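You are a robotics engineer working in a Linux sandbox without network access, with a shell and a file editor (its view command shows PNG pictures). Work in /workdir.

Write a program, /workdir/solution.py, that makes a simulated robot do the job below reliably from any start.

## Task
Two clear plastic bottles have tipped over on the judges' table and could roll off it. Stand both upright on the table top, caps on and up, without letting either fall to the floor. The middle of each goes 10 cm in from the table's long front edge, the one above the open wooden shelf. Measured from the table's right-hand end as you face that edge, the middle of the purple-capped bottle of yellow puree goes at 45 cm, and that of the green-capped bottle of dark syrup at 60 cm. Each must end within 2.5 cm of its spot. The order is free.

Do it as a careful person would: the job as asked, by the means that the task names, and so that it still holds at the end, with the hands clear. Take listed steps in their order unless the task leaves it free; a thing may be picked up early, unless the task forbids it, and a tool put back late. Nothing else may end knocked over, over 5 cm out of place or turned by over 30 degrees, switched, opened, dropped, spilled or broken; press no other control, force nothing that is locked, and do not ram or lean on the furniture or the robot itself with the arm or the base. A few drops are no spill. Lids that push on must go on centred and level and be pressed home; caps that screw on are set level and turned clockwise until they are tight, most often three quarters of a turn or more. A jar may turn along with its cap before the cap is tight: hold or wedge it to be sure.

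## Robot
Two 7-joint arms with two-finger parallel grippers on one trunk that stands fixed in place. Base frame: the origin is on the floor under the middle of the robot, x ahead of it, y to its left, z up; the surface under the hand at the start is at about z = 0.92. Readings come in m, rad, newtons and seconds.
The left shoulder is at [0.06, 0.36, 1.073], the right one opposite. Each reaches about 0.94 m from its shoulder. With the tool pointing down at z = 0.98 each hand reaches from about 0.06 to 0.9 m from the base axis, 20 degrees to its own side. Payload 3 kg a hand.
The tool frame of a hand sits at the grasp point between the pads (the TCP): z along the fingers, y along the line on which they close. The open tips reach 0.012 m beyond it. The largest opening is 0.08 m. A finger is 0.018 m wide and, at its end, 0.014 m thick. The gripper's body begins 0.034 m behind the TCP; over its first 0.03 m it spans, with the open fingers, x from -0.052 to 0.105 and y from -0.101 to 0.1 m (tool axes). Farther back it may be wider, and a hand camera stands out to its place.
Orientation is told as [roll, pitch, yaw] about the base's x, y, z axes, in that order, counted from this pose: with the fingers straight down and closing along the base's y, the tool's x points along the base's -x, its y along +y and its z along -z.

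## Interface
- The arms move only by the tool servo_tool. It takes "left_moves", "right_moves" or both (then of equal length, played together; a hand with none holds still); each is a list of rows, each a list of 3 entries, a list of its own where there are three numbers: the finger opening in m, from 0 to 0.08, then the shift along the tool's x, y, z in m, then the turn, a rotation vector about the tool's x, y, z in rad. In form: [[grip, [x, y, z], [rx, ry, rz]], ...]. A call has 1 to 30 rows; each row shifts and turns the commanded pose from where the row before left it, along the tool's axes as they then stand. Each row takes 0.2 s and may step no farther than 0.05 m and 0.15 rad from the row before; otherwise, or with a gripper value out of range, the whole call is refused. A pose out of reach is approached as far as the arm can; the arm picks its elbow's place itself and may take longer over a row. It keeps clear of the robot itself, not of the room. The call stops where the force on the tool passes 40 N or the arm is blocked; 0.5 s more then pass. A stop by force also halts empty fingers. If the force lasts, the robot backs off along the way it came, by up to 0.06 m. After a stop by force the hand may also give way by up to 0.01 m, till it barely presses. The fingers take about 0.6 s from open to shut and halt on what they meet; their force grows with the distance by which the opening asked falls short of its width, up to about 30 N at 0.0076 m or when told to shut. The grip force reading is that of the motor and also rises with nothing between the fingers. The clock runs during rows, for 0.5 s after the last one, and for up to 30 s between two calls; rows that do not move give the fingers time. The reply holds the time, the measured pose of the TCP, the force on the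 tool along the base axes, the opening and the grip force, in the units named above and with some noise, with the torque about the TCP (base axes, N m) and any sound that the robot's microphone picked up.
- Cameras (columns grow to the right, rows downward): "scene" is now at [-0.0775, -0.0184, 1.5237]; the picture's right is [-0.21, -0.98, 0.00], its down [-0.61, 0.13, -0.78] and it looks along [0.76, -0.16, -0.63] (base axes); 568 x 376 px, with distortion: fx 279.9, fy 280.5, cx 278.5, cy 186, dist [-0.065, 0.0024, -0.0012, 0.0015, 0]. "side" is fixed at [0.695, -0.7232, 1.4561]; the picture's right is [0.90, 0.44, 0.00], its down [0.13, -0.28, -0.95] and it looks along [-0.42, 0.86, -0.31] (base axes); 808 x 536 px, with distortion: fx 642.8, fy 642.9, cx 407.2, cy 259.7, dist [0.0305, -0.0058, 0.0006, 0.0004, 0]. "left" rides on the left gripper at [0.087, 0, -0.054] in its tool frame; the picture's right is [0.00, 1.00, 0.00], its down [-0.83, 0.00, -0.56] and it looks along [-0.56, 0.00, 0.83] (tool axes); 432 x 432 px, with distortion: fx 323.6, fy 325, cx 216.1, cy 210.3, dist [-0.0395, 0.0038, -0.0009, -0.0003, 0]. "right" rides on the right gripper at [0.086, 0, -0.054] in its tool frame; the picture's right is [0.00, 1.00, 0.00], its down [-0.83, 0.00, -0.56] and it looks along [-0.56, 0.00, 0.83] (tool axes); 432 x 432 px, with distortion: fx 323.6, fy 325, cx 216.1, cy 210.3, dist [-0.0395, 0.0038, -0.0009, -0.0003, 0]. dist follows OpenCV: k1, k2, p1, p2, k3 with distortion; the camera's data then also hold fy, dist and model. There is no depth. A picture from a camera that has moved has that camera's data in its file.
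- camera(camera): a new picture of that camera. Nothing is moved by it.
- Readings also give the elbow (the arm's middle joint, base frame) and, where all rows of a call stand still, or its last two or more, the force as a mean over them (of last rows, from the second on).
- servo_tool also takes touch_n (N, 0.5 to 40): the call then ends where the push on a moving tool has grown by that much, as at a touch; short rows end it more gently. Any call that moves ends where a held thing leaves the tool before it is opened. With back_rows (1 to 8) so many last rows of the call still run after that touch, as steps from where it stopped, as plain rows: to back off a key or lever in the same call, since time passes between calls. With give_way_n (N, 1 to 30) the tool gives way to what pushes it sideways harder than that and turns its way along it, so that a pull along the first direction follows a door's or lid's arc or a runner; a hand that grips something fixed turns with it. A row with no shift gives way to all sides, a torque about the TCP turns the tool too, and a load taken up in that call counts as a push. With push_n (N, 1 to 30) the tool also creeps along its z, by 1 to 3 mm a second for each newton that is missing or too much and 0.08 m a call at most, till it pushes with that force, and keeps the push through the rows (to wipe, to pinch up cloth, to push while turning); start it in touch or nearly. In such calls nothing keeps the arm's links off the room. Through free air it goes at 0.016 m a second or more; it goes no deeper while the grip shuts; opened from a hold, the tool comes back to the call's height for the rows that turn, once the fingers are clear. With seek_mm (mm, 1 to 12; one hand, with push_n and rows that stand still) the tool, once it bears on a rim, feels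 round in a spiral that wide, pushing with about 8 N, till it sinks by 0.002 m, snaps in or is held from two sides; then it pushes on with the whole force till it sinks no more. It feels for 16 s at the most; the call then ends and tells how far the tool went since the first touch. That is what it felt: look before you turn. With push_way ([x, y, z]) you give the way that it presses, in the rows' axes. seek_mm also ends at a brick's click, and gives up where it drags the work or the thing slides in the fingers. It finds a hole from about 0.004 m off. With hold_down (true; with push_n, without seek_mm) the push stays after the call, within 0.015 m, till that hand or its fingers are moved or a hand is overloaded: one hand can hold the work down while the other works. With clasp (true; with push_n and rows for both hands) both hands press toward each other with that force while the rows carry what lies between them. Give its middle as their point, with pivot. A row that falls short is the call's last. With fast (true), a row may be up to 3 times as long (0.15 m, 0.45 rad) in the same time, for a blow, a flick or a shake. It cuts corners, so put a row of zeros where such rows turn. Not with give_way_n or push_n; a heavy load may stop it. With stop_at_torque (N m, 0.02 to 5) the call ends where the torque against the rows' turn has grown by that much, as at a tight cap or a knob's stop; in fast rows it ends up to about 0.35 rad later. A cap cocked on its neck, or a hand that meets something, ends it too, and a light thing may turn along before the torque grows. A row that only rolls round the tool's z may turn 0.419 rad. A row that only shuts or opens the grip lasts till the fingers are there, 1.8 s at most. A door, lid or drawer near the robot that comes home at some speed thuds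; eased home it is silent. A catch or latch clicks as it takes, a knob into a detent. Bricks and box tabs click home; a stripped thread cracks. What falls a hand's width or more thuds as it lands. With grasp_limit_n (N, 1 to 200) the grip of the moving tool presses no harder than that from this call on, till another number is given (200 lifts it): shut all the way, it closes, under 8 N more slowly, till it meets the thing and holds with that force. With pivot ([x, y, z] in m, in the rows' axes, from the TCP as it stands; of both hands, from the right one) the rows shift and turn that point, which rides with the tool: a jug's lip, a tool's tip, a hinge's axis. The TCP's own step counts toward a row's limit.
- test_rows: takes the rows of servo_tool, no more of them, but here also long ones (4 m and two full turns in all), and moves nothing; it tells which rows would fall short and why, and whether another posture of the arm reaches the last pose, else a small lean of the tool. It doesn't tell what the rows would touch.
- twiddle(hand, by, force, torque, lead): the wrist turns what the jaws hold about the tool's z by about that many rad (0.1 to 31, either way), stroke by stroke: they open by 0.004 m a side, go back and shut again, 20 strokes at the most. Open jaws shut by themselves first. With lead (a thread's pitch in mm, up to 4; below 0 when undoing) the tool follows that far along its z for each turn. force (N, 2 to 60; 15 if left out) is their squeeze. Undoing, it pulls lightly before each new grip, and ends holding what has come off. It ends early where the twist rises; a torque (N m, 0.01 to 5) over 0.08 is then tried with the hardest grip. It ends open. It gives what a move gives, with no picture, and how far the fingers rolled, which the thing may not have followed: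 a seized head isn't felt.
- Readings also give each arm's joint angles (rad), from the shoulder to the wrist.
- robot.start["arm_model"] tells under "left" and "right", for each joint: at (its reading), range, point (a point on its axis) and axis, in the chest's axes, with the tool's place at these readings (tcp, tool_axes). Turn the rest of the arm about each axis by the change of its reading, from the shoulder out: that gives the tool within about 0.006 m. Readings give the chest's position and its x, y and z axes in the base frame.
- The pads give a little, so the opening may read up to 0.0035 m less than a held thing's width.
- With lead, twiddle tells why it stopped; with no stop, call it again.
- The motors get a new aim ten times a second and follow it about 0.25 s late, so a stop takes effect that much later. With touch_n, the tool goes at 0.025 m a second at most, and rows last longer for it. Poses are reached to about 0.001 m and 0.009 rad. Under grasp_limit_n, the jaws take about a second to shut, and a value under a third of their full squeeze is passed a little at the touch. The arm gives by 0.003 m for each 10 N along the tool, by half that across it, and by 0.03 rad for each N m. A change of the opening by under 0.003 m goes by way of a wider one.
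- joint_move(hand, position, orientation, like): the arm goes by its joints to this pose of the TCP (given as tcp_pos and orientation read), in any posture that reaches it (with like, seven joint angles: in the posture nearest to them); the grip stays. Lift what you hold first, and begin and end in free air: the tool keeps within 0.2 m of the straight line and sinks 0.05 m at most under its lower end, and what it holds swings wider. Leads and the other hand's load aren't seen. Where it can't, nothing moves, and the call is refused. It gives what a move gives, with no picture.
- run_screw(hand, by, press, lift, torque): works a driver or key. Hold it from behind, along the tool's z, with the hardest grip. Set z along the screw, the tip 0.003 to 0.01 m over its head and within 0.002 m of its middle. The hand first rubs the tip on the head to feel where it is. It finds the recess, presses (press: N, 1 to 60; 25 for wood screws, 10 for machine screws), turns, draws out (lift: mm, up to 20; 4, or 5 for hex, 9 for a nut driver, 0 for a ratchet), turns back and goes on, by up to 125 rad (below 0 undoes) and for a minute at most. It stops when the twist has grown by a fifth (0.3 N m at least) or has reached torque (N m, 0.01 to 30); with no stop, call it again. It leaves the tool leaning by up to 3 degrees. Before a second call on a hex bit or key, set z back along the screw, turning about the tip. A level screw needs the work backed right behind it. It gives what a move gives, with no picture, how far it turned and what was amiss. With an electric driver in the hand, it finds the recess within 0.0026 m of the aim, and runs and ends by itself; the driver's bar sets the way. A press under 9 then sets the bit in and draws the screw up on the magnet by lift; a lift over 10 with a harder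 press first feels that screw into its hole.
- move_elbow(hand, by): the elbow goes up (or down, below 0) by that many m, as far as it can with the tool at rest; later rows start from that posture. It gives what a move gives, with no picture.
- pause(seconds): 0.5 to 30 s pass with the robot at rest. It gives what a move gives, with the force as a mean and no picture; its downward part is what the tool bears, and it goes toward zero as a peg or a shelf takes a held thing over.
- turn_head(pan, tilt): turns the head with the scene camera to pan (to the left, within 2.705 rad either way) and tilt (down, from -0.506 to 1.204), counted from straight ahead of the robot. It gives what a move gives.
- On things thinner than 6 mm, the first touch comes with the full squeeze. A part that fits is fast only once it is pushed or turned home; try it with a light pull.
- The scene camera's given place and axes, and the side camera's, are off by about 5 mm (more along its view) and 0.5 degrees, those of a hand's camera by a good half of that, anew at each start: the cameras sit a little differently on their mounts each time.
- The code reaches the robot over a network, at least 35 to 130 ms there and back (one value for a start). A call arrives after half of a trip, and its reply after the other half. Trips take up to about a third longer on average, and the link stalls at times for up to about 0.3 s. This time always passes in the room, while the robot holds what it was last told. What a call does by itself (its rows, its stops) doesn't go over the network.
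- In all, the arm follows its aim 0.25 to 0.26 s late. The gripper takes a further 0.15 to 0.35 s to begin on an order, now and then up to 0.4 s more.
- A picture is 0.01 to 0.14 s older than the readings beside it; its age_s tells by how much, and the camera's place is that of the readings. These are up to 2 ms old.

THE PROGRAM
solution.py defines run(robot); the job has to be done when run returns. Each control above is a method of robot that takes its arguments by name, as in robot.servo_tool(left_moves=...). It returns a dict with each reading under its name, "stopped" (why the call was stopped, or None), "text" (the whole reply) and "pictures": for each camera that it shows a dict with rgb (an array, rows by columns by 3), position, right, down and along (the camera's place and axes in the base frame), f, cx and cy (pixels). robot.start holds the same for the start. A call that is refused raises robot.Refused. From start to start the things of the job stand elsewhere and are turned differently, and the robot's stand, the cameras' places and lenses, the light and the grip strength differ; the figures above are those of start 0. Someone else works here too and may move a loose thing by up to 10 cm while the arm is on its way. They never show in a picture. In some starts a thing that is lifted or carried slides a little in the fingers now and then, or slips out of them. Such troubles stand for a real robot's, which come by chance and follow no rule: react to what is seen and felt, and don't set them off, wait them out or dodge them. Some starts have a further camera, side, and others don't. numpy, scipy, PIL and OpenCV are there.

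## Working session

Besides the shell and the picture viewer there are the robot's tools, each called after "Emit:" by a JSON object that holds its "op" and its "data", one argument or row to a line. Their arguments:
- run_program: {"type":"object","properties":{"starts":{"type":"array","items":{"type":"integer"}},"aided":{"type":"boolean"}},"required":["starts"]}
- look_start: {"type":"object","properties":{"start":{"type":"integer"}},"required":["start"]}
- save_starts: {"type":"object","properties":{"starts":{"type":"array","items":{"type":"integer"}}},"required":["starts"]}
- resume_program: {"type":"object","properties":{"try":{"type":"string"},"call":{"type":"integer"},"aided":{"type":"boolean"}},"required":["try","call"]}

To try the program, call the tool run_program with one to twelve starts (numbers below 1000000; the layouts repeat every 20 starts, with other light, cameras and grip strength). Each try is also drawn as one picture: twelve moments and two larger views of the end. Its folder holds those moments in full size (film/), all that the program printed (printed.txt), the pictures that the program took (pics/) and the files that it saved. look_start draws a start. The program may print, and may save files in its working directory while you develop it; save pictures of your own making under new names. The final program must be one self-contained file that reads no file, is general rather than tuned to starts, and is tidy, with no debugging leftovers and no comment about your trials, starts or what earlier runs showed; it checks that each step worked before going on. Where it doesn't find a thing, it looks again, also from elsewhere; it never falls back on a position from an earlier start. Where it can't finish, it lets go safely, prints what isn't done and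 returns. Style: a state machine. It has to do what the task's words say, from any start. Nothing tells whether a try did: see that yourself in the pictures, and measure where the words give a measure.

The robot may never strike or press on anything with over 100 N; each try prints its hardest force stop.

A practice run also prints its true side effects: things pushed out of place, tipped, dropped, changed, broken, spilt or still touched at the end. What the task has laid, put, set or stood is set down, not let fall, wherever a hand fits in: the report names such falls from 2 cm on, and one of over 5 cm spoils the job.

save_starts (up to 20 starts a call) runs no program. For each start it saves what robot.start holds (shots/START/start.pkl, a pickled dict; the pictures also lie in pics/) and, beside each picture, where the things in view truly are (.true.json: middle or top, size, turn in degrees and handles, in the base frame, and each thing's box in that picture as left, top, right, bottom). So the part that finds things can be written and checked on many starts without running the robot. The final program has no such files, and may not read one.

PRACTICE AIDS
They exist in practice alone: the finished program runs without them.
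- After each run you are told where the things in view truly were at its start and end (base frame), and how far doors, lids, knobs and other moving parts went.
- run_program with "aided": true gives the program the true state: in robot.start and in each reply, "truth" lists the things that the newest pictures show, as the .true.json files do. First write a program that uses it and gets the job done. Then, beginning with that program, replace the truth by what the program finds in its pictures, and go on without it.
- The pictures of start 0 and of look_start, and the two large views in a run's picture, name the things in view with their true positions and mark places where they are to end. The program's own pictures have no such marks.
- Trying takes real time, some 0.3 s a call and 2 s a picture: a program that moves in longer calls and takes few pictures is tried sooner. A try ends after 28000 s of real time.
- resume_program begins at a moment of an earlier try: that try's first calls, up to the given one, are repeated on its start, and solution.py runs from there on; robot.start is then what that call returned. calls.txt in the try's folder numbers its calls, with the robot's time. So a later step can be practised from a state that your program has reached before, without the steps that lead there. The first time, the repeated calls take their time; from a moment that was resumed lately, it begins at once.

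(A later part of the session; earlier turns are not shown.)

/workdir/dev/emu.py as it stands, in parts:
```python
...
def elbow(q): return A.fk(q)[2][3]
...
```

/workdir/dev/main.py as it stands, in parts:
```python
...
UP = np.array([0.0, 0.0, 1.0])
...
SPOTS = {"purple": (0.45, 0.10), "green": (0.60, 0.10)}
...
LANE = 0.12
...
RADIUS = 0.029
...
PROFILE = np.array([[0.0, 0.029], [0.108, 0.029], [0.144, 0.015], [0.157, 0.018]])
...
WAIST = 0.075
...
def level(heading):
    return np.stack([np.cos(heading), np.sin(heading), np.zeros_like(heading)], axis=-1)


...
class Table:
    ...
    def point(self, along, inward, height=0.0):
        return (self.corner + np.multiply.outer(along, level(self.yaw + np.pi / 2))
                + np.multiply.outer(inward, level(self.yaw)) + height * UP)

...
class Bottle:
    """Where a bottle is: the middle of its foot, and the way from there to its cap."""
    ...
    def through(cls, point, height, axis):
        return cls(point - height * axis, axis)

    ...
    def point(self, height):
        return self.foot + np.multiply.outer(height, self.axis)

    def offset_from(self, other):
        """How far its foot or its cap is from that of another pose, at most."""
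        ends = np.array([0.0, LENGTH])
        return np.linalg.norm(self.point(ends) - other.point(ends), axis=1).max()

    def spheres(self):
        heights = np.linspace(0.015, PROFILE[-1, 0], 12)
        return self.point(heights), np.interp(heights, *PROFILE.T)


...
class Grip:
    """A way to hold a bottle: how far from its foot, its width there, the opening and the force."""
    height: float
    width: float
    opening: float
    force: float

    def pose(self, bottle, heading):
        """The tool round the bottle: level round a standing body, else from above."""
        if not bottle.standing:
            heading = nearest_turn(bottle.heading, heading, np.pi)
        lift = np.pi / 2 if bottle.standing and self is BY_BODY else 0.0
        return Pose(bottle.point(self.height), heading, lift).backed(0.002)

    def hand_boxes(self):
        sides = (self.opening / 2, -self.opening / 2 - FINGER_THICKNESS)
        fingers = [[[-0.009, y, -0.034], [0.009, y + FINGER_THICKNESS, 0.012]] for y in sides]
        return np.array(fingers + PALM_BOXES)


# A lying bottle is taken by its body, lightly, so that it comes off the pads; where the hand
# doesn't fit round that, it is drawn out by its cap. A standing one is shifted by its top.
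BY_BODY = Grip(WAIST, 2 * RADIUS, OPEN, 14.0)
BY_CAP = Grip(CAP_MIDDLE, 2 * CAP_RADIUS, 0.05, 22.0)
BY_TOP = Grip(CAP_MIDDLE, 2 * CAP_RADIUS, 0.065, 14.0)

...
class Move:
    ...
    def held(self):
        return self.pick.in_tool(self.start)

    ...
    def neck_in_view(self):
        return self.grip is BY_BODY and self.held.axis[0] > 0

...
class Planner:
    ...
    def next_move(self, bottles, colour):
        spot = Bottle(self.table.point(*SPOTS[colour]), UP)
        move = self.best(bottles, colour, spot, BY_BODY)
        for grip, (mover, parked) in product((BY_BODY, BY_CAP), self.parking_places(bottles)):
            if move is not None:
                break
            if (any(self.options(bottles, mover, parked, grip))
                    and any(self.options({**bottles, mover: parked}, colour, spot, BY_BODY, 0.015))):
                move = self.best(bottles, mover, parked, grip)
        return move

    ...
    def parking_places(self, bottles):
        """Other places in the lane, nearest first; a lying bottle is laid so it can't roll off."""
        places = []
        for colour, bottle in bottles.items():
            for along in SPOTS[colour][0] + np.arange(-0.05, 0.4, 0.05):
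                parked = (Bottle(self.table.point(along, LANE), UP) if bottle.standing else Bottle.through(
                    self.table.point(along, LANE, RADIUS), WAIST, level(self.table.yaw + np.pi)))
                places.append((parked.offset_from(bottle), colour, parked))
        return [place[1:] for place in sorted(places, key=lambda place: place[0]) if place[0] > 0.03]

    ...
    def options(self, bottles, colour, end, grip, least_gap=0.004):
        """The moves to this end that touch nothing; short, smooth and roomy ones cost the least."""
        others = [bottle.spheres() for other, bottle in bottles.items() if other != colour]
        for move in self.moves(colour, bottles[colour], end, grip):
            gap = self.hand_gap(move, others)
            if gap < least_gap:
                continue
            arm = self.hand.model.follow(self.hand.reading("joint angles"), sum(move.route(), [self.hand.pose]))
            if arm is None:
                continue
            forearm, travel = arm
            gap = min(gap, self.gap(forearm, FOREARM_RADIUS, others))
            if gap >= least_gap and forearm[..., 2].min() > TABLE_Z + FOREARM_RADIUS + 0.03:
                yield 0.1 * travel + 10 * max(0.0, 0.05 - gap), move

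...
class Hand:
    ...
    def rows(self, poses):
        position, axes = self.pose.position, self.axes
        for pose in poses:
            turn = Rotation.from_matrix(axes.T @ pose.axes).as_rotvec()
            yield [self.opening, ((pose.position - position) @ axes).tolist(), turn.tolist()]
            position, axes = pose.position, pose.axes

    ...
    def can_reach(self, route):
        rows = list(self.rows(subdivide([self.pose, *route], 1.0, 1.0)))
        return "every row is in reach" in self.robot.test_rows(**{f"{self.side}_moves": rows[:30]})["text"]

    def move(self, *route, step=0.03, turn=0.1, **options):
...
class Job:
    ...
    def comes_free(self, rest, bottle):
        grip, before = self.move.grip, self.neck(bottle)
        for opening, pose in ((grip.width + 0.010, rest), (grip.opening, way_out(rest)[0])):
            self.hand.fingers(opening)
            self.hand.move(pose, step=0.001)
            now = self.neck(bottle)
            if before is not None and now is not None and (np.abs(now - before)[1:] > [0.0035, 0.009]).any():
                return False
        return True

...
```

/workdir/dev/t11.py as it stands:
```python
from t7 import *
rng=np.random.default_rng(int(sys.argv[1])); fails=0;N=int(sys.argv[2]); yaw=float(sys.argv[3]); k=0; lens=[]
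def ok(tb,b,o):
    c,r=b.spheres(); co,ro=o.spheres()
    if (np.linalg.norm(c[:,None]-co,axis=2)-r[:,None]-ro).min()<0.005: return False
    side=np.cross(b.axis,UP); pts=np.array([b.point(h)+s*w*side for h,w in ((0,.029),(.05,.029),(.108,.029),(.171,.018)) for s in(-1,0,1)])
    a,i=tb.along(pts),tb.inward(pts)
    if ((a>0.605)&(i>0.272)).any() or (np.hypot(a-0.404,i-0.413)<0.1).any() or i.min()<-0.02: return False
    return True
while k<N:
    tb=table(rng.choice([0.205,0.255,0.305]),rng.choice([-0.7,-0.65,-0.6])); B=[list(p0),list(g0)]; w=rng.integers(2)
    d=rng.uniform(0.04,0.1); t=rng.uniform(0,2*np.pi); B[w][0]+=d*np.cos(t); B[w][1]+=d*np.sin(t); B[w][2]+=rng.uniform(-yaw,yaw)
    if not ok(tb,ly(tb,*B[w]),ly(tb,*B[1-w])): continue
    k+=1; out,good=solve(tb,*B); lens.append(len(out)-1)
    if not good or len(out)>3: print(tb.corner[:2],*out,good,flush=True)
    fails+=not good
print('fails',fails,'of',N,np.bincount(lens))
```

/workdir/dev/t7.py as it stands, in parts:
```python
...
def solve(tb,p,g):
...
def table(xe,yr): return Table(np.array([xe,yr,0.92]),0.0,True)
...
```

Emit:
{"op": "run_program", "data": {
  "starts": [0,1,2,3,5,6,7,10],
  "aided": true
}}

```text
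start 0: the program ran to its end; ended at 206 s after 141 calls; force stops 0; side effects: none; picture: runs/016_start0/film.png
truly, at the start (base frame, m): puree bottle middle [0.467, 0.004, 0.949], turned -90.0 degrees; table front edge top [0.435, 0.33, 0.92], turned -90.0 degrees; syrup bottle middle [0.491, 0.146, 0.949], turned -85.0 degrees; wide-knob glass cloche middle [0.691, 0.284, 1.126], turned -90.0 degrees; diffuser cover middle [0.667, 0.259, 1.055], turned -90.0 degrees; diffuser cover middle [0.665, 0.089, 1.055], turned -90.0 degrees; aroma glass middle [0.664, 0.341, 1.044], turned -90.0 degrees; mist diffuser middle [0.667, 0.259, 1.034], turned -90.0 degrees; lid middle [0.412, 0.139, 0.949], turned -85.0 degrees
truly, at the end (base frame, m): puree bottle middle [0.405, -0.195, 1.004], turned -91.0 degrees; table front edge top [0.435, 0.33, 0.92], turned -90.0 degrees; syrup bottle middle [0.405, -0.048, 1.004], turned -31.0 degrees; lid middle [0.405, -0.048, 1.083], turned -31.0 degrees; lid middle [0.405, -0.195, 1.083], turned -91.0 degrees
truly, parts that move: second mist switch turns from 0 (shut) to 50 (open) degrees: 50 at the start, 50 to 50 on the way, 50 at the end; first mist switch turns from 0 (shut) to 50 (open) degrees: 50 at the start, 50 to 50 on the way, 50 at the end
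scenario 0.4422_1.3931 _weak(job, lambda p,c,k: c=='purple' and k==6)
puree bottle: it slid in the fingers
Done: the puree bottle stands 8 mm from its spot.
Done: the syrup bottle stands 7 mm from its spot.

start 1: the program ran to its end; ended at 173 s after 118 calls; force stops 0; side effects: none; picture: runs/016_start1/film.png
truly, at the start (base frame, m): puree bottle middle [0.367, -0.046, 0.949], turned -90.0 degrees; table front edge top [0.335, 0.28, 0.92], turned -90.0 degrees; syrup bottle middle [0.391, 0.096, 0.949], turned -85.0 degrees; wide-knob glass cloche middle [0.591, 0.234, 1.126], turned -90.0 degrees; diffuser cover middle [0.567, 0.209, 1.055], turned -90.0 degrees; diffuser cover middle [0.565, 0.039, 1.055], turned -90.0 degrees; mist diffuser middle [0.567, 0.209, 1.034], turned -90.0 degrees; mist diffuser middle [0.565, 0.039, 1.034], turned -90.0 degrees; aroma glass middle [0.649, 0.21, 1.044], turned -90.0 degrees; aroma glass middle [0.564, 0.291, 1.044], turned -90.0 degrees; aroma glass middle [0.648, 0.259, 1.044], turned -90.0 degrees; aroma glass middle [0.613, 0.293, 1.044], turned -90.0 degrees; second mist switch middle [0.487, 0.03, 0.97], turned to 50.0 degrees (shut 0.0, open 50.0); first mist switch middle [0.487, 0.23, 0.97], turned to 50.0 degrees (shut 0.0, open 50.0); black vapour stand middle [0.596, 0.13, 0.963], turned -90.0 degrees; round-knob glass cloche middle [0.618, -0.296, 1.05], turned -90.0 degrees
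truly, at the end (base frame, m): puree bottle middle [0.299, -0.264, 1.004], turned -91.0 degrees; table front edge top [0.335, 0.28, 0.92], turned -90.0 degrees; syrup bottle middle [0.302, -0.101, 1.004], turned -31.0 degrees; lid middle [0.302, -0.101, 1.083], turned -31.0 degrees; lid middle [0.299, -0.264, 1.083], turned -91.0 degrees
truly, parts that move: second mist switch turns from 0 (shut) to 50 (open) degrees: 50 at the start, 50 to 50 on the way, 50 at the end; first mist switch turns from 0 (shut) to 50 (open) degrees: 50 at the start, 50 to 50 on the way, 50 at the end
scenario 0.5104_1.3461 _weak(job, lambda p,c,k: c=='purple' and p.lift>0.7)
   (dev) clings
Done: the puree bottle stands 10 mm from its spot.
Done: the syrup bottle stands 2 mm from its spot.

start 2: the program ran to its end; ended at 174 s after 119 calls; force stops 0; side effects: none; picture: runs/016_start2/film.png
truly, at the start (base frame, m): puree bottle middle [0.417, -0.046, 0.949], turned -90.0 degrees; table front edge top [0.385, 0.28, 0.92], turned -90.0 degrees; syrup bottle middle [0.441, 0.096, 0.949], turned -85.0 degrees; round-knob glass cloche middle [0.668, -0.296, 1.05], turned -90.0 degrees; wide-knob glass cloche middle [0.641, 0.234, 1.126], turned -90.0 degrees; diffuser cover middle [0.615, 0.039, 1.055], turned -90.0 degrees; diffuser cover middle [0.617, 0.209, 1.055], turned -90.0 degrees
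truly, at the end (base frame, m): puree bottle middle [0.355, -0.254, 1.004], turned -88.0 degrees; table front edge top [0.385, 0.28, 0.92], turned -90.0 degrees; syrup bottle middle [0.351, -0.113, 1.004], turned -31.0 degrees; lid middle [0.351, -0.113, 1.083], turned -31.0 degrees; lid middle [0.355, -0.254, 1.083], turned -88.0 degrees
truly, parts that move: second mist switch turns from 0 (shut) to 50 (open) degrees: 50 at the start, 50 to 50 on the way, 50 at the end; first mist switch turns from 0 (shut) to 50 (open) degrees: 50 at the start, 50 to 50 on the way, 50 at the end
scenario 0.3938_1.4231 _weak(job, lambda p,c,k: c=='green' and p.lift>1.3)
   (dev) clings
Done: the puree bottle stands 3 mm from its spot.
Done: the syrup bottle stands 11 mm from its spot.

start 3: the program ran to its end; ended at 199 s after 139 calls; force stops 0; side effects: none; picture: runs/016_start3/film.png
truly, at the start (base frame, m): puree bottle middle [0.467, 0.003, 0.949], turned -90.0 degrees; table front edge top [0.435, 0.33, 0.92], turned -90.0 degrees; syrup bottle middle [0.491, 0.147, 0.949], turned -85.0 degrees; wide-knob glass cloche middle [0.691, 0.284, 1.126], turned -90.0 degrees; diffuser cover middle [0.665, 0.089, 1.055], turned -90.0 degrees
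truly, at the end (base frame, m): puree bottle middle [0.406, -0.2, 1.004], turned -91.0 degrees; table front edge top [0.435, 0.33, 0.92], turned -90.0 degrees; syrup bottle middle [0.41, -0.05, 1.004], turned -32.0 degrees; lid middle [0.41, -0.05, 1.083], turned -32.0 degrees; lid middle [0.406, -0.2, 1.083], turned -91.0 degrees
truly, parts that move: second mist switch turns from 0 (shut) to 50 (open) degrees: 50 at the start, 50 to 50 on the way, 50 at the end; first mist switch turns from 0 (shut) to 50 (open) degrees: 50 at the start, 50 to 50 on the way, 50 at the end
scenario 0.3867_1.4131 _weak(job, lambda p,c,k: c=='green' and p.lift>0.3, 2.5)
syrup bottle: it slid in the fingers
   (dev) clings
Done: the puree bottle stands 6 mm from its spot.
Done: the syrup bottle stands 2 mm from its spot.

start 5: the program ran to its end; ended at 172 s after 117 calls; force stops 0; side effects: none; picture: runs/016_start5/film.png
truly, at the start (base frame, m): puree bottle middle [0.417, 0.054, 0.949], turned -90.0 degrees; table front edge top [0.385, 0.38, 0.92], turned -90.0 degrees; syrup bottle middle [0.441, 0.196, 0.949], turned -85.0 degrees; wide-knob glass cloche middle [0.641, 0.334, 1.126], turned -90.0 degrees; diffuser cover middle [0.615, 0.139, 1.055], turned -90.0 degrees; diffuser cover middle [0.617, 0.309, 1.055], turned -90.0 degrees; round-knob glass cloche middle [0.668, -0.196, 1.05], turned -90.0 degrees
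truly, at the end (base frame, m): puree bottle middle [0.353, -0.151, 1.004], turned -90.0 degrees; table front edge top [0.385, 0.38, 0.92], turned -90.0 degrees; syrup bottle middle [0.354, -0.002, 1.004], turned -31.0 degrees; lid middle [0.354, -0.002, 1.083], turned -31.0 degrees; lid middle [0.353, -0.151, 1.083], turned -90.0 degrees; black photo camera middle [0.517, -0.468, 0.976], turned -165.0 degrees
truly, parts that move: second mist switch turns from 0 (shut) to 50 (open) degrees: 50 at the start, 50 to 50 on the way, 50 at the end; first mist switch turns from 0 (shut) to 50 (open) degrees: 50 at the start, 50 to 50 on the way, 50 at the end
scenario 0.4325_1.4246 _fake(job,'purple',[-0.03,-0.04,0],0.2)
puree bottle: things are not where they were
Done: the puree bottle stands 2 mm from its spot.
Done: the syrup bottle stands 1 mm from its spot.

start 6: the program ran to its end; ended at 162 s after 108 calls; force stops 0; side effects: none; picture: runs/016_start6/film.png
truly, at the start (base frame, m): puree bottle middle [0.467, 0.004, 0.949], turned -90.0 degrees; table front edge top [0.435, 0.33, 0.92], turned -90.0 degrees; syrup bottle middle [0.491, 0.146, 0.949], turned -85.0 degrees; wide-knob glass cloche middle [0.691, 0.284, 1.126], turned -90.0 degrees
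truly, at the end (base frame, m): puree bottle middle [0.403, -0.197, 1.004], turned -90.0 degrees; table front edge top [0.435, 0.33, 0.92], turned -90.0 degrees; syrup bottle middle [0.402, -0.048, 1.004], turned -30.0 degrees; lid middle [0.402, -0.048, 1.083], turned -30.0 degrees; lid middle [0.403, -0.197, 1.083], turned -90.0 degrees
truly, parts that move: second mist switch turns from 0 (shut) to 50 (open) degrees: 50 at the start, 50 to 50 on the way, 50 at the end; first mist switch turns from 0 (shut) to 50 (open) degrees: 50 at the start, 50 to 50 on the way, 50 at the end
scenario 0.3848_1.4173 _hard(35.0)
Done: the puree bottle stands 1 mm from its spot.
Done: the syrup bottle stands 1 mm from its spot.

start 7: the program ran to its end; ended at 174 s after 113 calls; force stops 0; side effects: none; picture: runs/016_start7/film.png
truly, at the start (base frame, m): puree bottle middle [0.367, 0.004, 0.949], turned -90.0 degrees; table front edge top [0.335, 0.33, 0.92], turned -90.0 degrees; syrup bottle middle [0.391, 0.146, 0.949], turned -85.0 degrees; wide-knob glass cloche middle [0.591, 0.284, 1.126], turned -90.0 degrees; diffuser cover middle [0.567, 0.259, 1.055], turned -90.0 degrees; diffuser cover middle [0.565, 0.089, 1.055], turned -90.0 degrees; round-knob glass cloche middle [0.618, -0.246, 1.05], turned -90.0 degrees; mist diffuser middle [0.567, 0.259, 1.034], turned -90.0 degrees; aroma glass middle [0.564, 0.341, 1.044], turned -90.0 degrees; mist diffuser middle [0.565, 0.089, 1.034], turned -90.0 degrees; aroma glass middle [0.649, 0.26, 1.044], turned -90.0 degrees; aroma glass middle [0.613, 0.343, 1.044], turned -90.0 degrees; aroma glass middle [0.648, 0.309, 1.044], turned -90.0 degrees; first mist switch middle [0.487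, 0.28, 0.97], turned to 50.0 degrees (shut 0.0, open 50.0); second mist switch middle [0.487, 0.08, 0.97], turned to 50.0 degrees (shut 0.0, open 50.0); black vapour stand middle [0.596, 0.18, 0.963], turned -90.0 degrees
truly, at the end (base frame, m): puree bottle middle [0.305, -0.201, 1.004], turned -91.0 degrees; table front edge top [0.335, 0.33, 0.92], turned -90.0 degrees; syrup bottle middle [0.305, -0.05, 1.004], turned -31.0 degrees; lid middle [0.305, -0.05, 1.083], turned -31.0 degrees; lid middle [0.305, -0.201, 1.083], turned -91.0 degrees; black photo camera middle [0.386, -0.518, 0.976], turned -165.0 degrees
truly, parts that move: first mist switch turns from 0 (shut) to 50 (open) degrees: 50 at the start, 50 to 50 on the way, 50 at the end; second mist switch turns from 0 (shut) to 50 (open) degrees: 50 at the start, 50 to 50 on the way, 50 at the end
scenario 0.4446_1.3843 _hard(35.0); _fake(job,'green',[-0.02,0.08,0],0.0)
syrup bottle: things are not where they were
Done: the puree bottle stands 1 mm from its spot.
Done: the syrup bottle stands 2 mm from its spot.

start 10: the program ran to its end; ended at 166 s after 108 calls; force stops 0; side effects: none; picture: runs/016_start10/film.png
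truly, at the start (base frame, m): puree bottle middle [0.467, 0.004, 0.949], turned -90.0 degrees; table front edge top [0.435, 0.33, 0.92], turned -90.0 degrees; syrup bottle middle [0.491, 0.146, 0.949], turned -85.0 degrees; round-knob glass cloche middle [0.718, -0.246, 1.05], turned -90.0 degrees
truly, at the end (base frame, m): puree bottle middle [0.403, -0.205, 1.004], turned -87.0 degrees; table front edge top [0.435, 0.33, 0.92], turned -90.0 degrees; syrup bottle middle [0.404, -0.056, 1.004], turned -30.0 degrees; lid middle [0.404, -0.056, 1.083], turned -30.0 degrees; lid middle [0.403, -0.205, 1.083], turned -87.0 degrees; black photo camera middle [0.547, -0.518, 0.976], turned -165.0 degrees
truly, parts that move: second mist switch turns from 0 (shut) to 50 (open) degrees: 50 at the start, 50 to 50 on the way, 50 at the end; first mist switch turns from 0 (shut) to 50 (open) degrees: 50 at the start, 50 to 50 on the way, 50 at the end
scenario 0.3676_1.4462 _hard(35.0)
Done: the puree bottle stands 2 mm from its spot.
Done: the syrup bottle stands 2 mm from its spot.
```

```bash
cd /workdir; cat > dev/brief.sh <<'EOF'
#!/bin/bash
grep -v -E "fits|Table|^      stop" $1 | sed -E 's/ cpu [0-9.]+//; s/ elbow.*//; s/np.float64//g; s/array//g; s/Bottle//g' | paste -sd' ' | sed 's/  */ /g; s/\([0-9.]* [a-z_]* -> [A-Za-z_]*\)/\n\1/g' | cut -c1-260
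EOF
chmod +x dev/brief.sh; for s in 1 2 3; do echo == $s; dev/brief.sh runs/016_start$s/log.txt | grep -A3 "weak"; done
```

```text
== 1
35.4 grasp -> CARRY [ 0.374 -0.044 0.952] [180. -0.] op 0.056 neck [-3.1 1. -4.6] === weak at Pose(position=([ 0.322, -0.189, 1.008]), heading=(4.198889233369523), lift=(0.7068583470577035)) None 0.056 2.8 neck [-6. 1.6 1.4] neck [-6.2 0.4 2.5] 
59.8 carry -> SET_DOWN [ 0.302 -0.249 1.016] [254. 90.] op 0.056 load 0.38 
64.5 set_down -> RELEASE [ 0.302 -0.249 1. ] [254. 90.] op 0.056 neck [-6. 2. 3.] neck [ -5.5 1.5 -16. ] neck [ -5. 1. -15.] neck [ -5. 1. -15.] neck [ -5. 1. -15.] 
84.3 release -> WITHDRAW [ 0.307 -0.236 1.002] [254. 90.] op 0.08 
== 2
108.8 grasp -> CARRY [0.45 0.097 0.951] [186. 0.] op 0.0558 neck [-1.2 1.2 1. ] === weak at Pose(position=([0.374, 0.018, 1.016]), heading=(4.435977815667466), lift=(1.3089969389957472)) None 0.0556 2.4 neck [-7.2 -1.4 5.2] neck [-5.8 0. 4. ] 
134.7 carry -> SET_DOWN [ 0.354 -0.103 1.02 ] [254. 90.] op 0.0556 load 0.42 
140.0 set_down -> RELEASE [ 0.354 -0.103 1.002] [254. 90.] op 0.0556 neck [-6.7 -0.5 5. ] neck [-6.7 -0.3 -5.3] neck [-6.7 -0.3 -5.3] neck [-7. -0.8 -6. ] neck [-7.2 -0.5 -6. ] 
158.9 release -> WITHDRAW [ 0.358 -0.09 1.003] [254. 90.] op 0.0797 
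== 3
104.7 grasp -> CARRY [0.497 0.149 0.951] [186. -0.] op 0.056 neck [ 3. 2.3 -1.3] === weak at Pose(position=([0.426, 0.071, 0.989]), heading=(3.7524045126043544), lift=(0.3141592653589793)) None 0.056 2.9 neck [-6. -2. 10.] 
123.3 carry -> SET_DOWN [0.427 0.072 1.01 ] [254. 90.] op 0.0557 load 3.17 load 0.15 
128.3 set_down -> RELEASE [0.427 0.072 1.001] [254. 90.] op 0.0557 neck [-10. -1. 3.] neck [ -1. 0. -16.] neck [ -0.7 1. -16. ] neck [ -0.4 0.8 -15.6] neck [ -1.2 0.5 -15.3] 
146.1 release -> WITHDRAW [0.431 0.085 1.001] [255. 90.] op 0.08 
```

```bash
cd /workdir; dev/brief.sh runs/013_start1/log.txt | grep -E "dropped|look|plan" | cut -c1-250; dev/brief.sh runs/013_start0/log.txt | grep -E "dropped|look|plan" | cut -c1-250
```

```text
16.5 look -> PLAN [ 0.2 -0.08 1.33] [180. 0.] op 0.0801 {'purple': (([ 0.365, -0.045, 0.949]), (-179.6)), 'green': (([0.391, 0.095, 0.949]), (-176.2))} 
16.5 plan -> APPROACH [ 0.2 -0.08 1.33] [180. 0.] op 0.0801 purple end (foot=([ 0.301, -0.25 , 0.92 ]), axis=([0., 0., 1.])) [180. 254.] 0.51 0.075 gap 0.022 neck [-0.2 -0.4 -1.3] neck [-0.8 0. -2.4] 
34.2 grasp -> CARRY [ 0.375 -0.044 0.951] [180. -0.] op 0.0566 neck [-2.3 3. -4. ] === dropped at Pose(position=([ 0.321, -0.189, 1.005]), heading=(4.1197441213289006), lift=(0.6283185307179586)) neck None 
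70.0 look -> PLAN [ 0.201 -0.08 1.33 ] [180. 0.] op 0.0799 {'purple': (([ 0.299, -0.229, 0.949]), (-121.9)), 'green': (([0.391, 0.095, 0.949]), (-176.1))} 
70.0 plan -> APPROACH [ 0.201 -0.08 1.33 ] [180. 0.] op 0.0799 purple end (foot=([ 0.396, -0.25 , 0.949]), axis=([-1. , -0.003, 0. ])) [58. 0.] 0.45 0.075 gap 0.180 
123.3 look -> PLAN [ 0.2 -0.08 1.33] [180. 0.] op 0.0798 {'purple': (([ 0.315, -0.232, 0.949]), (179.7)), 'green': (([0.392, 0.095, 0.949]), (-176.1))} 
123.3 plan -> APPROACH [ 0.2 -0.08 1.33] [180. 0.] op 0.0798 purple end (foot=([ 0.301, -0.25 , 0.92 ]), axis=([0., 0., 1.])) [180. 254.] 0.45 0.075 gap 0.033 neck [ 1.1 -0.2 -1.2] neck [ 0. -0.2 -4. ] 
193.5 look -> PLAN [ 0.2 -0.081 1.33 ] [180. -0.] op 0.0797 {'purple': (([ 0.298, -0.244, 1.004]), 'up'), 'green': (([0.392, 0.095, 0.949]), (-176.1))} 
193.5 plan -> APPROACH [ 0.2 -0.081 1.33 ] [180. -0.] op 0.0797 green end (foot=([ 0.301, -0.1 , 0.92 ]), axis=([0., 0., 1.])) [184. 254.] 0.72 0.075 gap 0.092 neck [ 0.1 -1. -3.5] neck [ 0.4 -0.4 -3.7] 
263.1 look -> PLAN [ 0.201 -0.08 1.329] [180. 0.] op 0.0798 {'purple': (([ 0.298, -0.243, 1.004]), 'up'), 'green': (([ 0.298, -0.1 , 1.004]), 'up')} 
263.1 plan -> FINISH [ 0.201 -0.08 1.329] [180. 0.] op 0.0798 
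15.7 look -> PLAN [ 0.305 -0.026 1.33 ] [180. 0.] op 0.08 {'purple': (([0.462, 0.003, 0.949]), (-179.9)), 'green': (([0.488, 0.146, 0.949]), (-173.5))} 
15.7 plan -> APPROACH [ 0.305 -0.026 1.33 ] [180. 0.] op 0.08 purple end (foot=([ 0.405, -0.196, 0.92 ]), axis=([0., 0., 1.])) [180. 254.] 0.45 0.075 gap 0.024 neck [-0.1 0.3 -0.8] neck [-1.6 0.9 -2.9] 
33.4 grasp -> CARRY [0.474 0.004 0.952] [180. 0.] op 0.0558 === dropped at Pose(position=([ 0.454, -0.073, 0.967]), heading=(3.1442020860084106), lift=(0.0)) neck [-29.5 -6.7 -15.5] 
61.1 look -> PLAN [ 0.305 -0.026 1.33 ] [180. -0.] op 0.0802 {'purple': (([ 0.44 , -0.089, 0.949]), (179.6)), 'green': (([0.488, 0.146, 0.949]), (-173.4))} 
61.1 plan -> APPROACH [ 0.305 -0.026 1.33 ] [180. -0.] op 0.0802 purple end (foot=([ 0.405, -0.196, 0.92 ]), axis=([0., 0., 1.])) [180. 254.] 0.45 0.075 gap 0.031 neck [ 2.5 0.1 -1.2] neck [ 0.8 0.8 -3.5] 
131.9 look -> PLAN [ 0.305 -0.026 1.33 ] [180. 0.] op 0.0796 {'purple': (([ 0.399, -0.194, 1.004]), 'up'), 'green': (([0.488, 0.146, 0.949]), (-173.4))} 
131.9 plan -> APPROACH [ 0.305 -0.026 1.33 ] [180. 0.] op 0.0796 green end (foot=([ 0.405, -0.046, 0.92 ]), axis=([0., 0., 1.])) [187. 254.] 0.72 0.075 gap 0.096 neck [ 0. 0. -2.] neck [ 0. 0.3 -2.6] 
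205.2 look -> PLAN [ 0.305 -0.027 1.33 ] [180. 0.] op 0.0798 {'purple': (([ 0.399, -0.194, 1.004]), 'up'), 'green': (([ 0.398, -0.048, 1.004]), 'up')} 
205.2 plan -> FINISH [ 0.305 -0.027 1.33 ] [180. 0.] op 0.0798 
```

View /workdir/runs/013_start1/film.png

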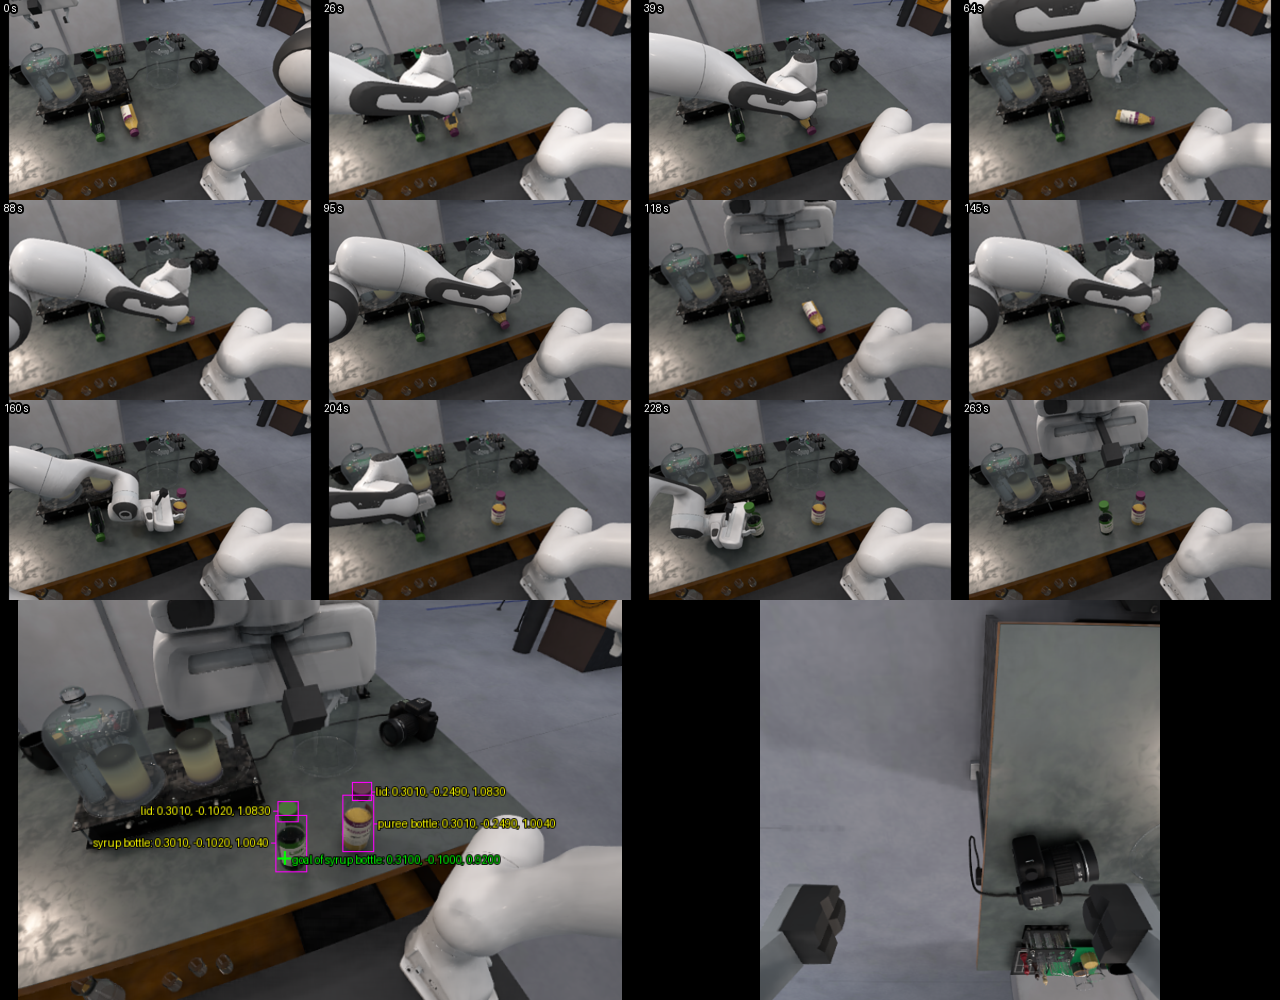

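```bash
cd /workdir/dev; python3 - <<'EOF'
s=open('main.py').read()
def rep(a,b):
    global s
    assert s.count(a)==1,(s.count(a),a)
    s=s.replace(a,b)
rep('''            if before is not None and now is not None and (np.abs(now - before)[1:] > [0.0035, 0.009]).any():
                return False
''','''            if before is None or now is None:
                continue
            _, sideways, toward_hand = now - before
            if abs(sideways) > 0.0035 or toward_hand > 0.009:
                return False
''')
rep('''        return "every row is in reach" in self.robot.test_rows(**{f"{self.side}_moves": rows[:30]})["text"]
''','''        try:
            verdict = self.robot.test_rows(**{f"{self.side}_moves": rows[:30]})["text"]
        except self.robot.Refused:
            return False
        return "every row is in reach" in verdict
''')
open('main.py','w').write(s)
EOF
cat t7.py | head -50; (timeout 500 python3 t11.py 11 60 30 > o1.txt &  timeout 500 python3 t11.py 12 60 30 > o2.txt; wait); cat o1.txt o2.txt | cut -c1-260
```

```text
from main import *
import time,pickle,emu,sys
np.set_printoptions(precision=3,suppress=True,linewidth=200)
START=pickle.load(open('/workdir/shots/0/start.pkl','rb'))
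class H:
    def __init__(s,tb):
        s.model=ArmModel(START,'left'); s.pose=Pose(tb.point(0.62,0,0.41),np.pi); s.q=emu.settle(ELBOW_UP,s.pose)
    def reading(s,n): return s.q
    def can_reach(s,route): s.n=len(list(subdivide(route,1.0,1.0))); return True
def ly(tb,a,i,h=None):
    if h is None: return Bottle(tb.point(a,i),UP)
    return Bottle.through(tb.point(a,i,RADIUS),0.084,level(np.radians(float(h))))
def desc(tb,b): return f"({tb.along(b.point(0.084)):.2f},{tb.inward(b.point(0.084)):.2f},{'U' if b.standing else round(np.degrees(b.heading))%360})"
def solve(tb,p,g):
    B={'purple':ly(tb,*p),'green':ly(tb,*g)}
    h=H(tb);P=Planner(tb,h);out=[desc(tb,B['purple'])+desc(tb,B['green'])]
    for k in range(6):
        todo=[c for c in SPOTS if B[c].offset_from(ly(tb,*SPOTS[c]))>0.014]
        if not todo: return out,True
        t=time.time()
        m=next((m for m in (P.next_move(B,c) for c in todo) if m),None)
        if m is None: return out+[f'NONE {time.time()-t:.0f}s'],False
        g=P.hand_gap(m,[b.spheres() for c,b in B.items() if c!=m.colour])
        out.append(f"{m.colour[0]}>{desc(tb,m.end)} h{np.degrees(m.pick_heading):.0f}/{np.degrees(m.place_heading):.0f} t{m.turn_at:.2f}{' CAP' if m.grip is BY_CAP else ''} g{min(g,1)*1000:.0f} {time.time()-t:.0f}s")
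        B={**B,m.colour:m.end}
    return out,False
def table(xe,yr): return Table(np.array([xe,yr,0.92]),0.0,True)
p0,g0=(0.654,0.162,180),(0.796,0.186,185)
if __name__=='__main__':
  if sys.argv[1]=='n':
    for xe in (0.205,0.255,0.305):
      for yr in (-0.7,-0.65,-0.6): print(xe,yr,*solve(table(xe,yr),p0,g0))
  else:
    tb=table(0.255,-0.65)
    for p,g in ((p0,(0.75,0.15,185)),((0.5,0.13,270),g0),((0.5,0.13),g0),((0.5,0.13),(0.6,0.1)),((0.4,0.13,220),(0.6,0.1)),((0.8,0.15,180),(0.6,0.15,180))):
      print(*solve(tb,p,g))
[ 0.305 -0.7  ] (0.57,0.20,159)(0.80,0.19,185) p>(0.60,0.11,180) h159/180 t0.60 CAP g72 2s p>(0.45,0.10,U) h180/254 t0.45 g34 1s g>(0.60,0.10,U) h185/254 t0.72 g98 2s True
[ 0.255 -0.6  ] (0.60,0.23,159)(0.80,0.19,185) p>(0.60,0.11,180) h159/180 t0.60 CAP g42 2s p>(0.45,0.10,U) h180/254 t0.45 g34 1s g>(0.60,0.10,U) h185/254 t0.66 g72 2s True
[ 0.205 -0.65 ] (0.59,0.21,158)(0.80,0.19,185) p>(0.60,0.11,180) h158/180 t0.60 CAP g48 2s p>(0.45,0.10,U) h180/254 t0.45 g34 1s g>(0.60,0.10,U) h185/254 t0.66 g72 2s True
[ 0.255 -0.6  ] (0.58,0.19,163)(0.80,0.19,185) p>(0.60,0.11,180) h163/180 t0.60 CAP g68 1s p>(0.45,0.10,U) h180/254 t0.45 g34 1s g>(0.60,0.10,U) h185/254 t0.66 g72 1s True
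[ 0.205 -0.6  ] (0.65,0.16,180)(0.84,0.10,210) p>(0.45,0.10,U) h180/254 t0.51 g64 1s NONE 5s False
[ 0.255 -0.6  ] (0.71,0.17,199)(0.80,0.19,185) p>(0.65,0.11,180) h199/180 t0.65 CAP g19 2s p>(0.45,0.10,U) h180/254 t0.45 g27 1s g>(0.60,0.10,U) h185/254 t0.66 g72 2s True
[ 0.205 -0.7  ] (0.73,0.15,160)(0.80,0.19,185) NONE 2s False
[ 0.205 -0.7  ] (0.72,0.18,167)(0.80,0.19,185) NONE 1s False
[ 0.305 -0.7  ] (0.56,0.19,160)(0.80,0.19,185) p>(0.55,0.11,180) h160/180 t0.55 CAP g80 1s p>(0.45,0.10,U) h180/254 t0.45 g34 1s g>(0.60,0.10,U) h185/254 t0.72 g98 2s True
[ 0.205 -0.7  ] (0.65,0.16,180)(0.88,0.18,213) p>(0.45,0.10,U) h180/254 t0.51 g76 1s g>(0.80,0.11,180) h213/180 t0.80 CAP g168 1s g>(0.60,0.10,U) h180/254 t0.80 g98 1s True
fails 3 of 60 [ 0  2 51  7]
[ 0.205 -0.7  ] (0.65,0.16,180)(0.73,0.13,182) g>(0.80,0.11,180) h182/180 t0.80 CAP g18 1s p>(0.45,0.10,U) h180/254 t0.51 g27 1s g>(0.60,0.10,U) h180/254 t0.80 g98 2s True
[ 0.305 -0.65 ] (0.72,0.11,178)(0.80,0.19,185) p>(0.65,0.11,180) h178/180 t0.65 CAP g29 1s p>(0.45,0.10,U) h180/254 t0.51 g23 1s g>(0.60,0.10,U) h185/254 t0.72 g98 2s True
[ 0.305 -0.65 ] (0.70,0.18,151)(0.80,0.19,185) NONE 3s False
[ 0.255 -0.7  ] (0.59,0.21,150)(0.80,0.19,185) p>(0.60,0.11,180) h150/180 t0.60 CAP g41 2s p>(0.45,0.10,U) h180/254 t0.45 g34 1s g>(0.60,0.10,U) h185/254 t0.72 g98 2s True
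[ 0.205 -0.7  ] (0.71,0.16,191)(0.80,0.19,185) p>(0.65,0.11,180) h191/180 t0.65 CAP g18 1s p>(0.45,0.10,U) h180/254 t0.51 g23 1s g>(0.60,0.10,U) h185/254 t0.72 g98 1s True
[ 0.305 -0.65 ] (0.72,0.18,174)(0.80,0.19,185) g>(0.85,0.11,180) h185/180 t0.85 CAP g6 1s p>(0.45,0.10,U) h174/254 t0.57 g17 1s g>(0.60,0.10,U) h180/254 t0.85 g98 2s True
[ 0.305 -0.6  ] (0.65,0.16,180)(0.74,0.17,165) p>(0.60,0.11,180) h180/180 t0.60 CAP g13 1s p>(0.45,0.10,U) h180/280 t0.45 g24 0s g>(0.60,0.10,U) h165/254 t0.66 g72 1s True
[ 0.305 -0.7  ] (0.72,0.11,169)(0.80,0.19,185) p>(0.65,0.11,180) h169/180 t0.65 CAP g24 1s p>(0.45,0.10,U) h180/254 t0.51 g23 1s g>(0.60,0.10,U) h185/254 t0.72 g98 2s True
[ 0.305 -0.6  ] (0.59,0.21,152)(0.80,0.19,185) p>(0.60,0.11,180) h152/180 t0.60 CAP g39 2s p>(0.45,0.10,U) h180/254 t0.45 g34 1s g>(0.60,0.10,U) h185/254 t0.66 g72 2s True
[ 0.255 -0.6  ] (0.72,0.18,162)(0.80,0.19,185) NONE 2s False
fails 2 of 60 [ 0  2 50  8]
```

```bash
cd /workdir/dev; cp main.py main_v4.py; python3 - <<'EOF'
s=open('main.py').read()
def rep(a,b):
    global s
    assert s.count(a)==1,(s.count(a),a)
    s=s.replace(a,b)
rep('''    def spheres(self):
        heights = np.linspace(0.015, PROFILE[-1, 0], 12)
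        return self.point(heights), np.interp(heights, *PROFILE.T)
''','''    def spheres(self, nudge=0.0):
        """Centres and radii that fill it; less the nudge if it lies and so can roll aside."""
        heights = np.linspace(0.015, PROFILE[-1, 0], 12)
        return self.point(heights), np.interp(heights, *PROFILE.T) - (0.0 if self.standing else nudge)
''')
rep('''    """A way to hold a bottle: how far from its foot, its width there, the opening and the force."""
    height: float
    width: float
    opening: float
    force: float
''','''    """A way to hold a bottle: how far from its foot, its width there, the opening, the force, and
    how far a finger may nudge the other bottle."""
    height: float
    width: float
    opening: float
    force: float
    nudge: float = 0.0
''')
rep('''# A lying bottle is taken by its body, lightly, so that it comes off the pads; where the hand
# doesn't fit round that, it is drawn out by its cap. A standing one is shifted by its top.
''','''# A lying bottle is taken by its body, lightly, so that it comes off the pads. Where the hand
# doesn't fit round that, it is first drawn out by its cap, or a finger wedges the two bottles
# apart. A standing bottle is shifted by its top.
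''')
rep('''BY_TOP = Grip''','''BY_WEDGING = Grip(WAIST, 2 * RADIUS, 0.07, 14.0, nudge=0.015)
BY_TOP = Grip''')
rep("return self.grip is BY_BODY and self.held.axis[0] > 0","return self.grip.height == WAIST and self.held.axis[0] > 0")
rep("product((BY_BODY, BY_CAP), self","product((BY_BODY, BY_CAP, BY_WEDGING), self")
rep("others = [bottle.spheres() for other","others = [bottle.spheres(grip.nudge) for other")
rep('''        """Other places in the lane, nearest first; a lying bottle is laid so it can't roll off."""
        places = []
        for colour, bottle in bottles.items():
            for along in SPOTS[colour][0] + np.arange(-0.05, 0.4, 0.05):
                parked = (Bottle(self.table.point(along, LANE), UP) if bottle.standing else Bottle.through(
                    self.table.point(along, LANE, RADIUS), WAIST, level(self.table.yaw + np.pi)))
                places.append((parked.offset_from(bottle), colour, parked))
''','''        """Other places on the strip, nearest first; a lying bottle is laid so it can't roll off."""
        places = []
        for colour, bottle in bottles.items():
            for along, inward in product(SPOTS[colour][0] + np.arange(-0.05, 0.4, 0.05), (LANE, 0.165)):
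                below = self.table.point(along, inward)
                lying = Bottle.through(below + RADIUS * UP, WAIST, level(self.table.yaw + np.pi))
                parked = Bottle(below, UP) if bottle.standing else lying
                places.append((parked.offset_from(bottle), colour, parked))
''')
open('main.py','w').write(s)
t=open('t7.py').read()
t=t.replace("{' CAP' if m.grip is BY_CAP else ''}","{' CAP' if m.grip is BY_CAP else ' WEDGE' if m.grip is BY_WEDGING else ' TOP' if m.grip is BY_TOP else ''}")
open('t7.py','w').write(t)
EOF
cat > t14.py <<'EOF'
from t7 import *
for xe,yr,p,g in ((0.205,-0.6,p0,(0.84,0.10,210)),(0.205,-0.7,(0.73,0.15,160),g0),(0.205,-0.7,(0.72,0.18,167),g0),(0.305,-0.65,(0.70,0.18,151),g0),(0.255,-0.6,(0.72,0.18,162),g0),(0.205,-0.6,p0,(0.80,0.09,185)),(0.205,-0.6,p0,(0.88,0.13,185)),(0.205,-0.6,(0.45,0.2),(0.6,0.1)),(0.205,-0.6,(0.45,0.1),(0.6,0.2)),(0.205,-0.6,(0.53,0.1),(0.6,0.1)),(0.205,-0.6,(0.45,0.1),(0.68,0.04)),(0.205,-0.6,(0.45,0.1),(0.62,0.09,250)),(0.305,-0.7,(0.36,0.08,260),g0)):
    print(xe,yr,*solve(table(xe,yr),p,g),flush=True)
EOF
python3 t14.py
```

```text
0.205 -0.6 ['(0.65,0.16,180)(0.84,0.10,210)', 'p>(0.45,0.10,U) h180/254 t0.51 g65 1s', 'NONE 15s'] False
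0.205 -0.7 ['(0.73,0.15,160)(0.80,0.19,185)', 'g>(0.90,0.16,180) h185/180 t0.90 WEDGE g0 2s', 'p>(0.45,0.10,U) h160/254 t0.57 g43 1s', 'g>(0.60,0.10,U) h180/254 t0.80 g98 2s'] True
0.205 -0.7 ['(0.72,0.18,167)(0.80,0.19,185)', 'p>(0.65,0.16,180) h167/180 t0.65 WEDGE g-1 2s', 'p>(0.45,0.10,U) h180/254 t0.51 g23 1s', 'g>(0.60,0.10,U) h185/254 t0.72 g98 1s'] True
0.305 -0.65 ['(0.70,0.18,151)(0.80,0.19,185)', 'NONE 7s'] False
0.255 -0.6 ['(0.72,0.18,162)(0.80,0.19,185)', 'p>(0.65,0.16,180) h162/180 t0.65 WEDGE g0 2s', 'p>(0.45,0.10,U) h180/254 t0.45 g27 1s', 'g>(0.60,0.10,U) h185/254 t0.66 g72 2s'] True
0.205 -0.6 ['(0.65,0.16,180)(0.80,0.09,185)', 'p>(0.45,0.10,U) h180/254 t0.51 g31 1s', 'g>(0.75,0.11,180) h5/0 t0.75 g167 2s', 'g>(0.60,0.10,U) h180/254 t0.75 g98 2s'] True
0.205 -0.6 ['(0.65,0.16,180)(0.88,0.13,185)', 'p>(0.45,0.10,U) h180/254 t0.51 g100 1s', 'NONE 18s'] False
0.205 -0.6 ['(0.45,0.20,U)(0.60,0.10,U)', 'p>(0.45,0.10,U) h180/180 t0.45 TOP g47 0s'] True
0.205 -0.6 ['(0.45,0.10,U)(0.60,0.20,U)', 'g>(0.60,0.10,U) h180/180 t0.60 TOP g47 0s'] True
0.205 -0.6 ['(0.53,0.10,U)(0.60,0.10,U)', 'p>(0.45,0.10,U) h150/150 t0.53 TOP g11 0s'] True
0.205 -0.6 ['(0.45,0.10,U)(0.68,0.04,U)', 'g>(0.60,0.10,U) h180/180 t0.68 TOP g47 0s'] True
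0.205 -0.6 ['(0.45,0.10,U)(0.62,0.09,250)', 'g>(0.60,0.10,U) h250/254 t0.63 g21 1s'] True
0.305 -0.7 ['(0.36,0.08,260)(0.80,0.19,185)', 'g>(0.60,0.10,U) h185/254 t0.72 g120 18s', 'NONE 13s'] False
```

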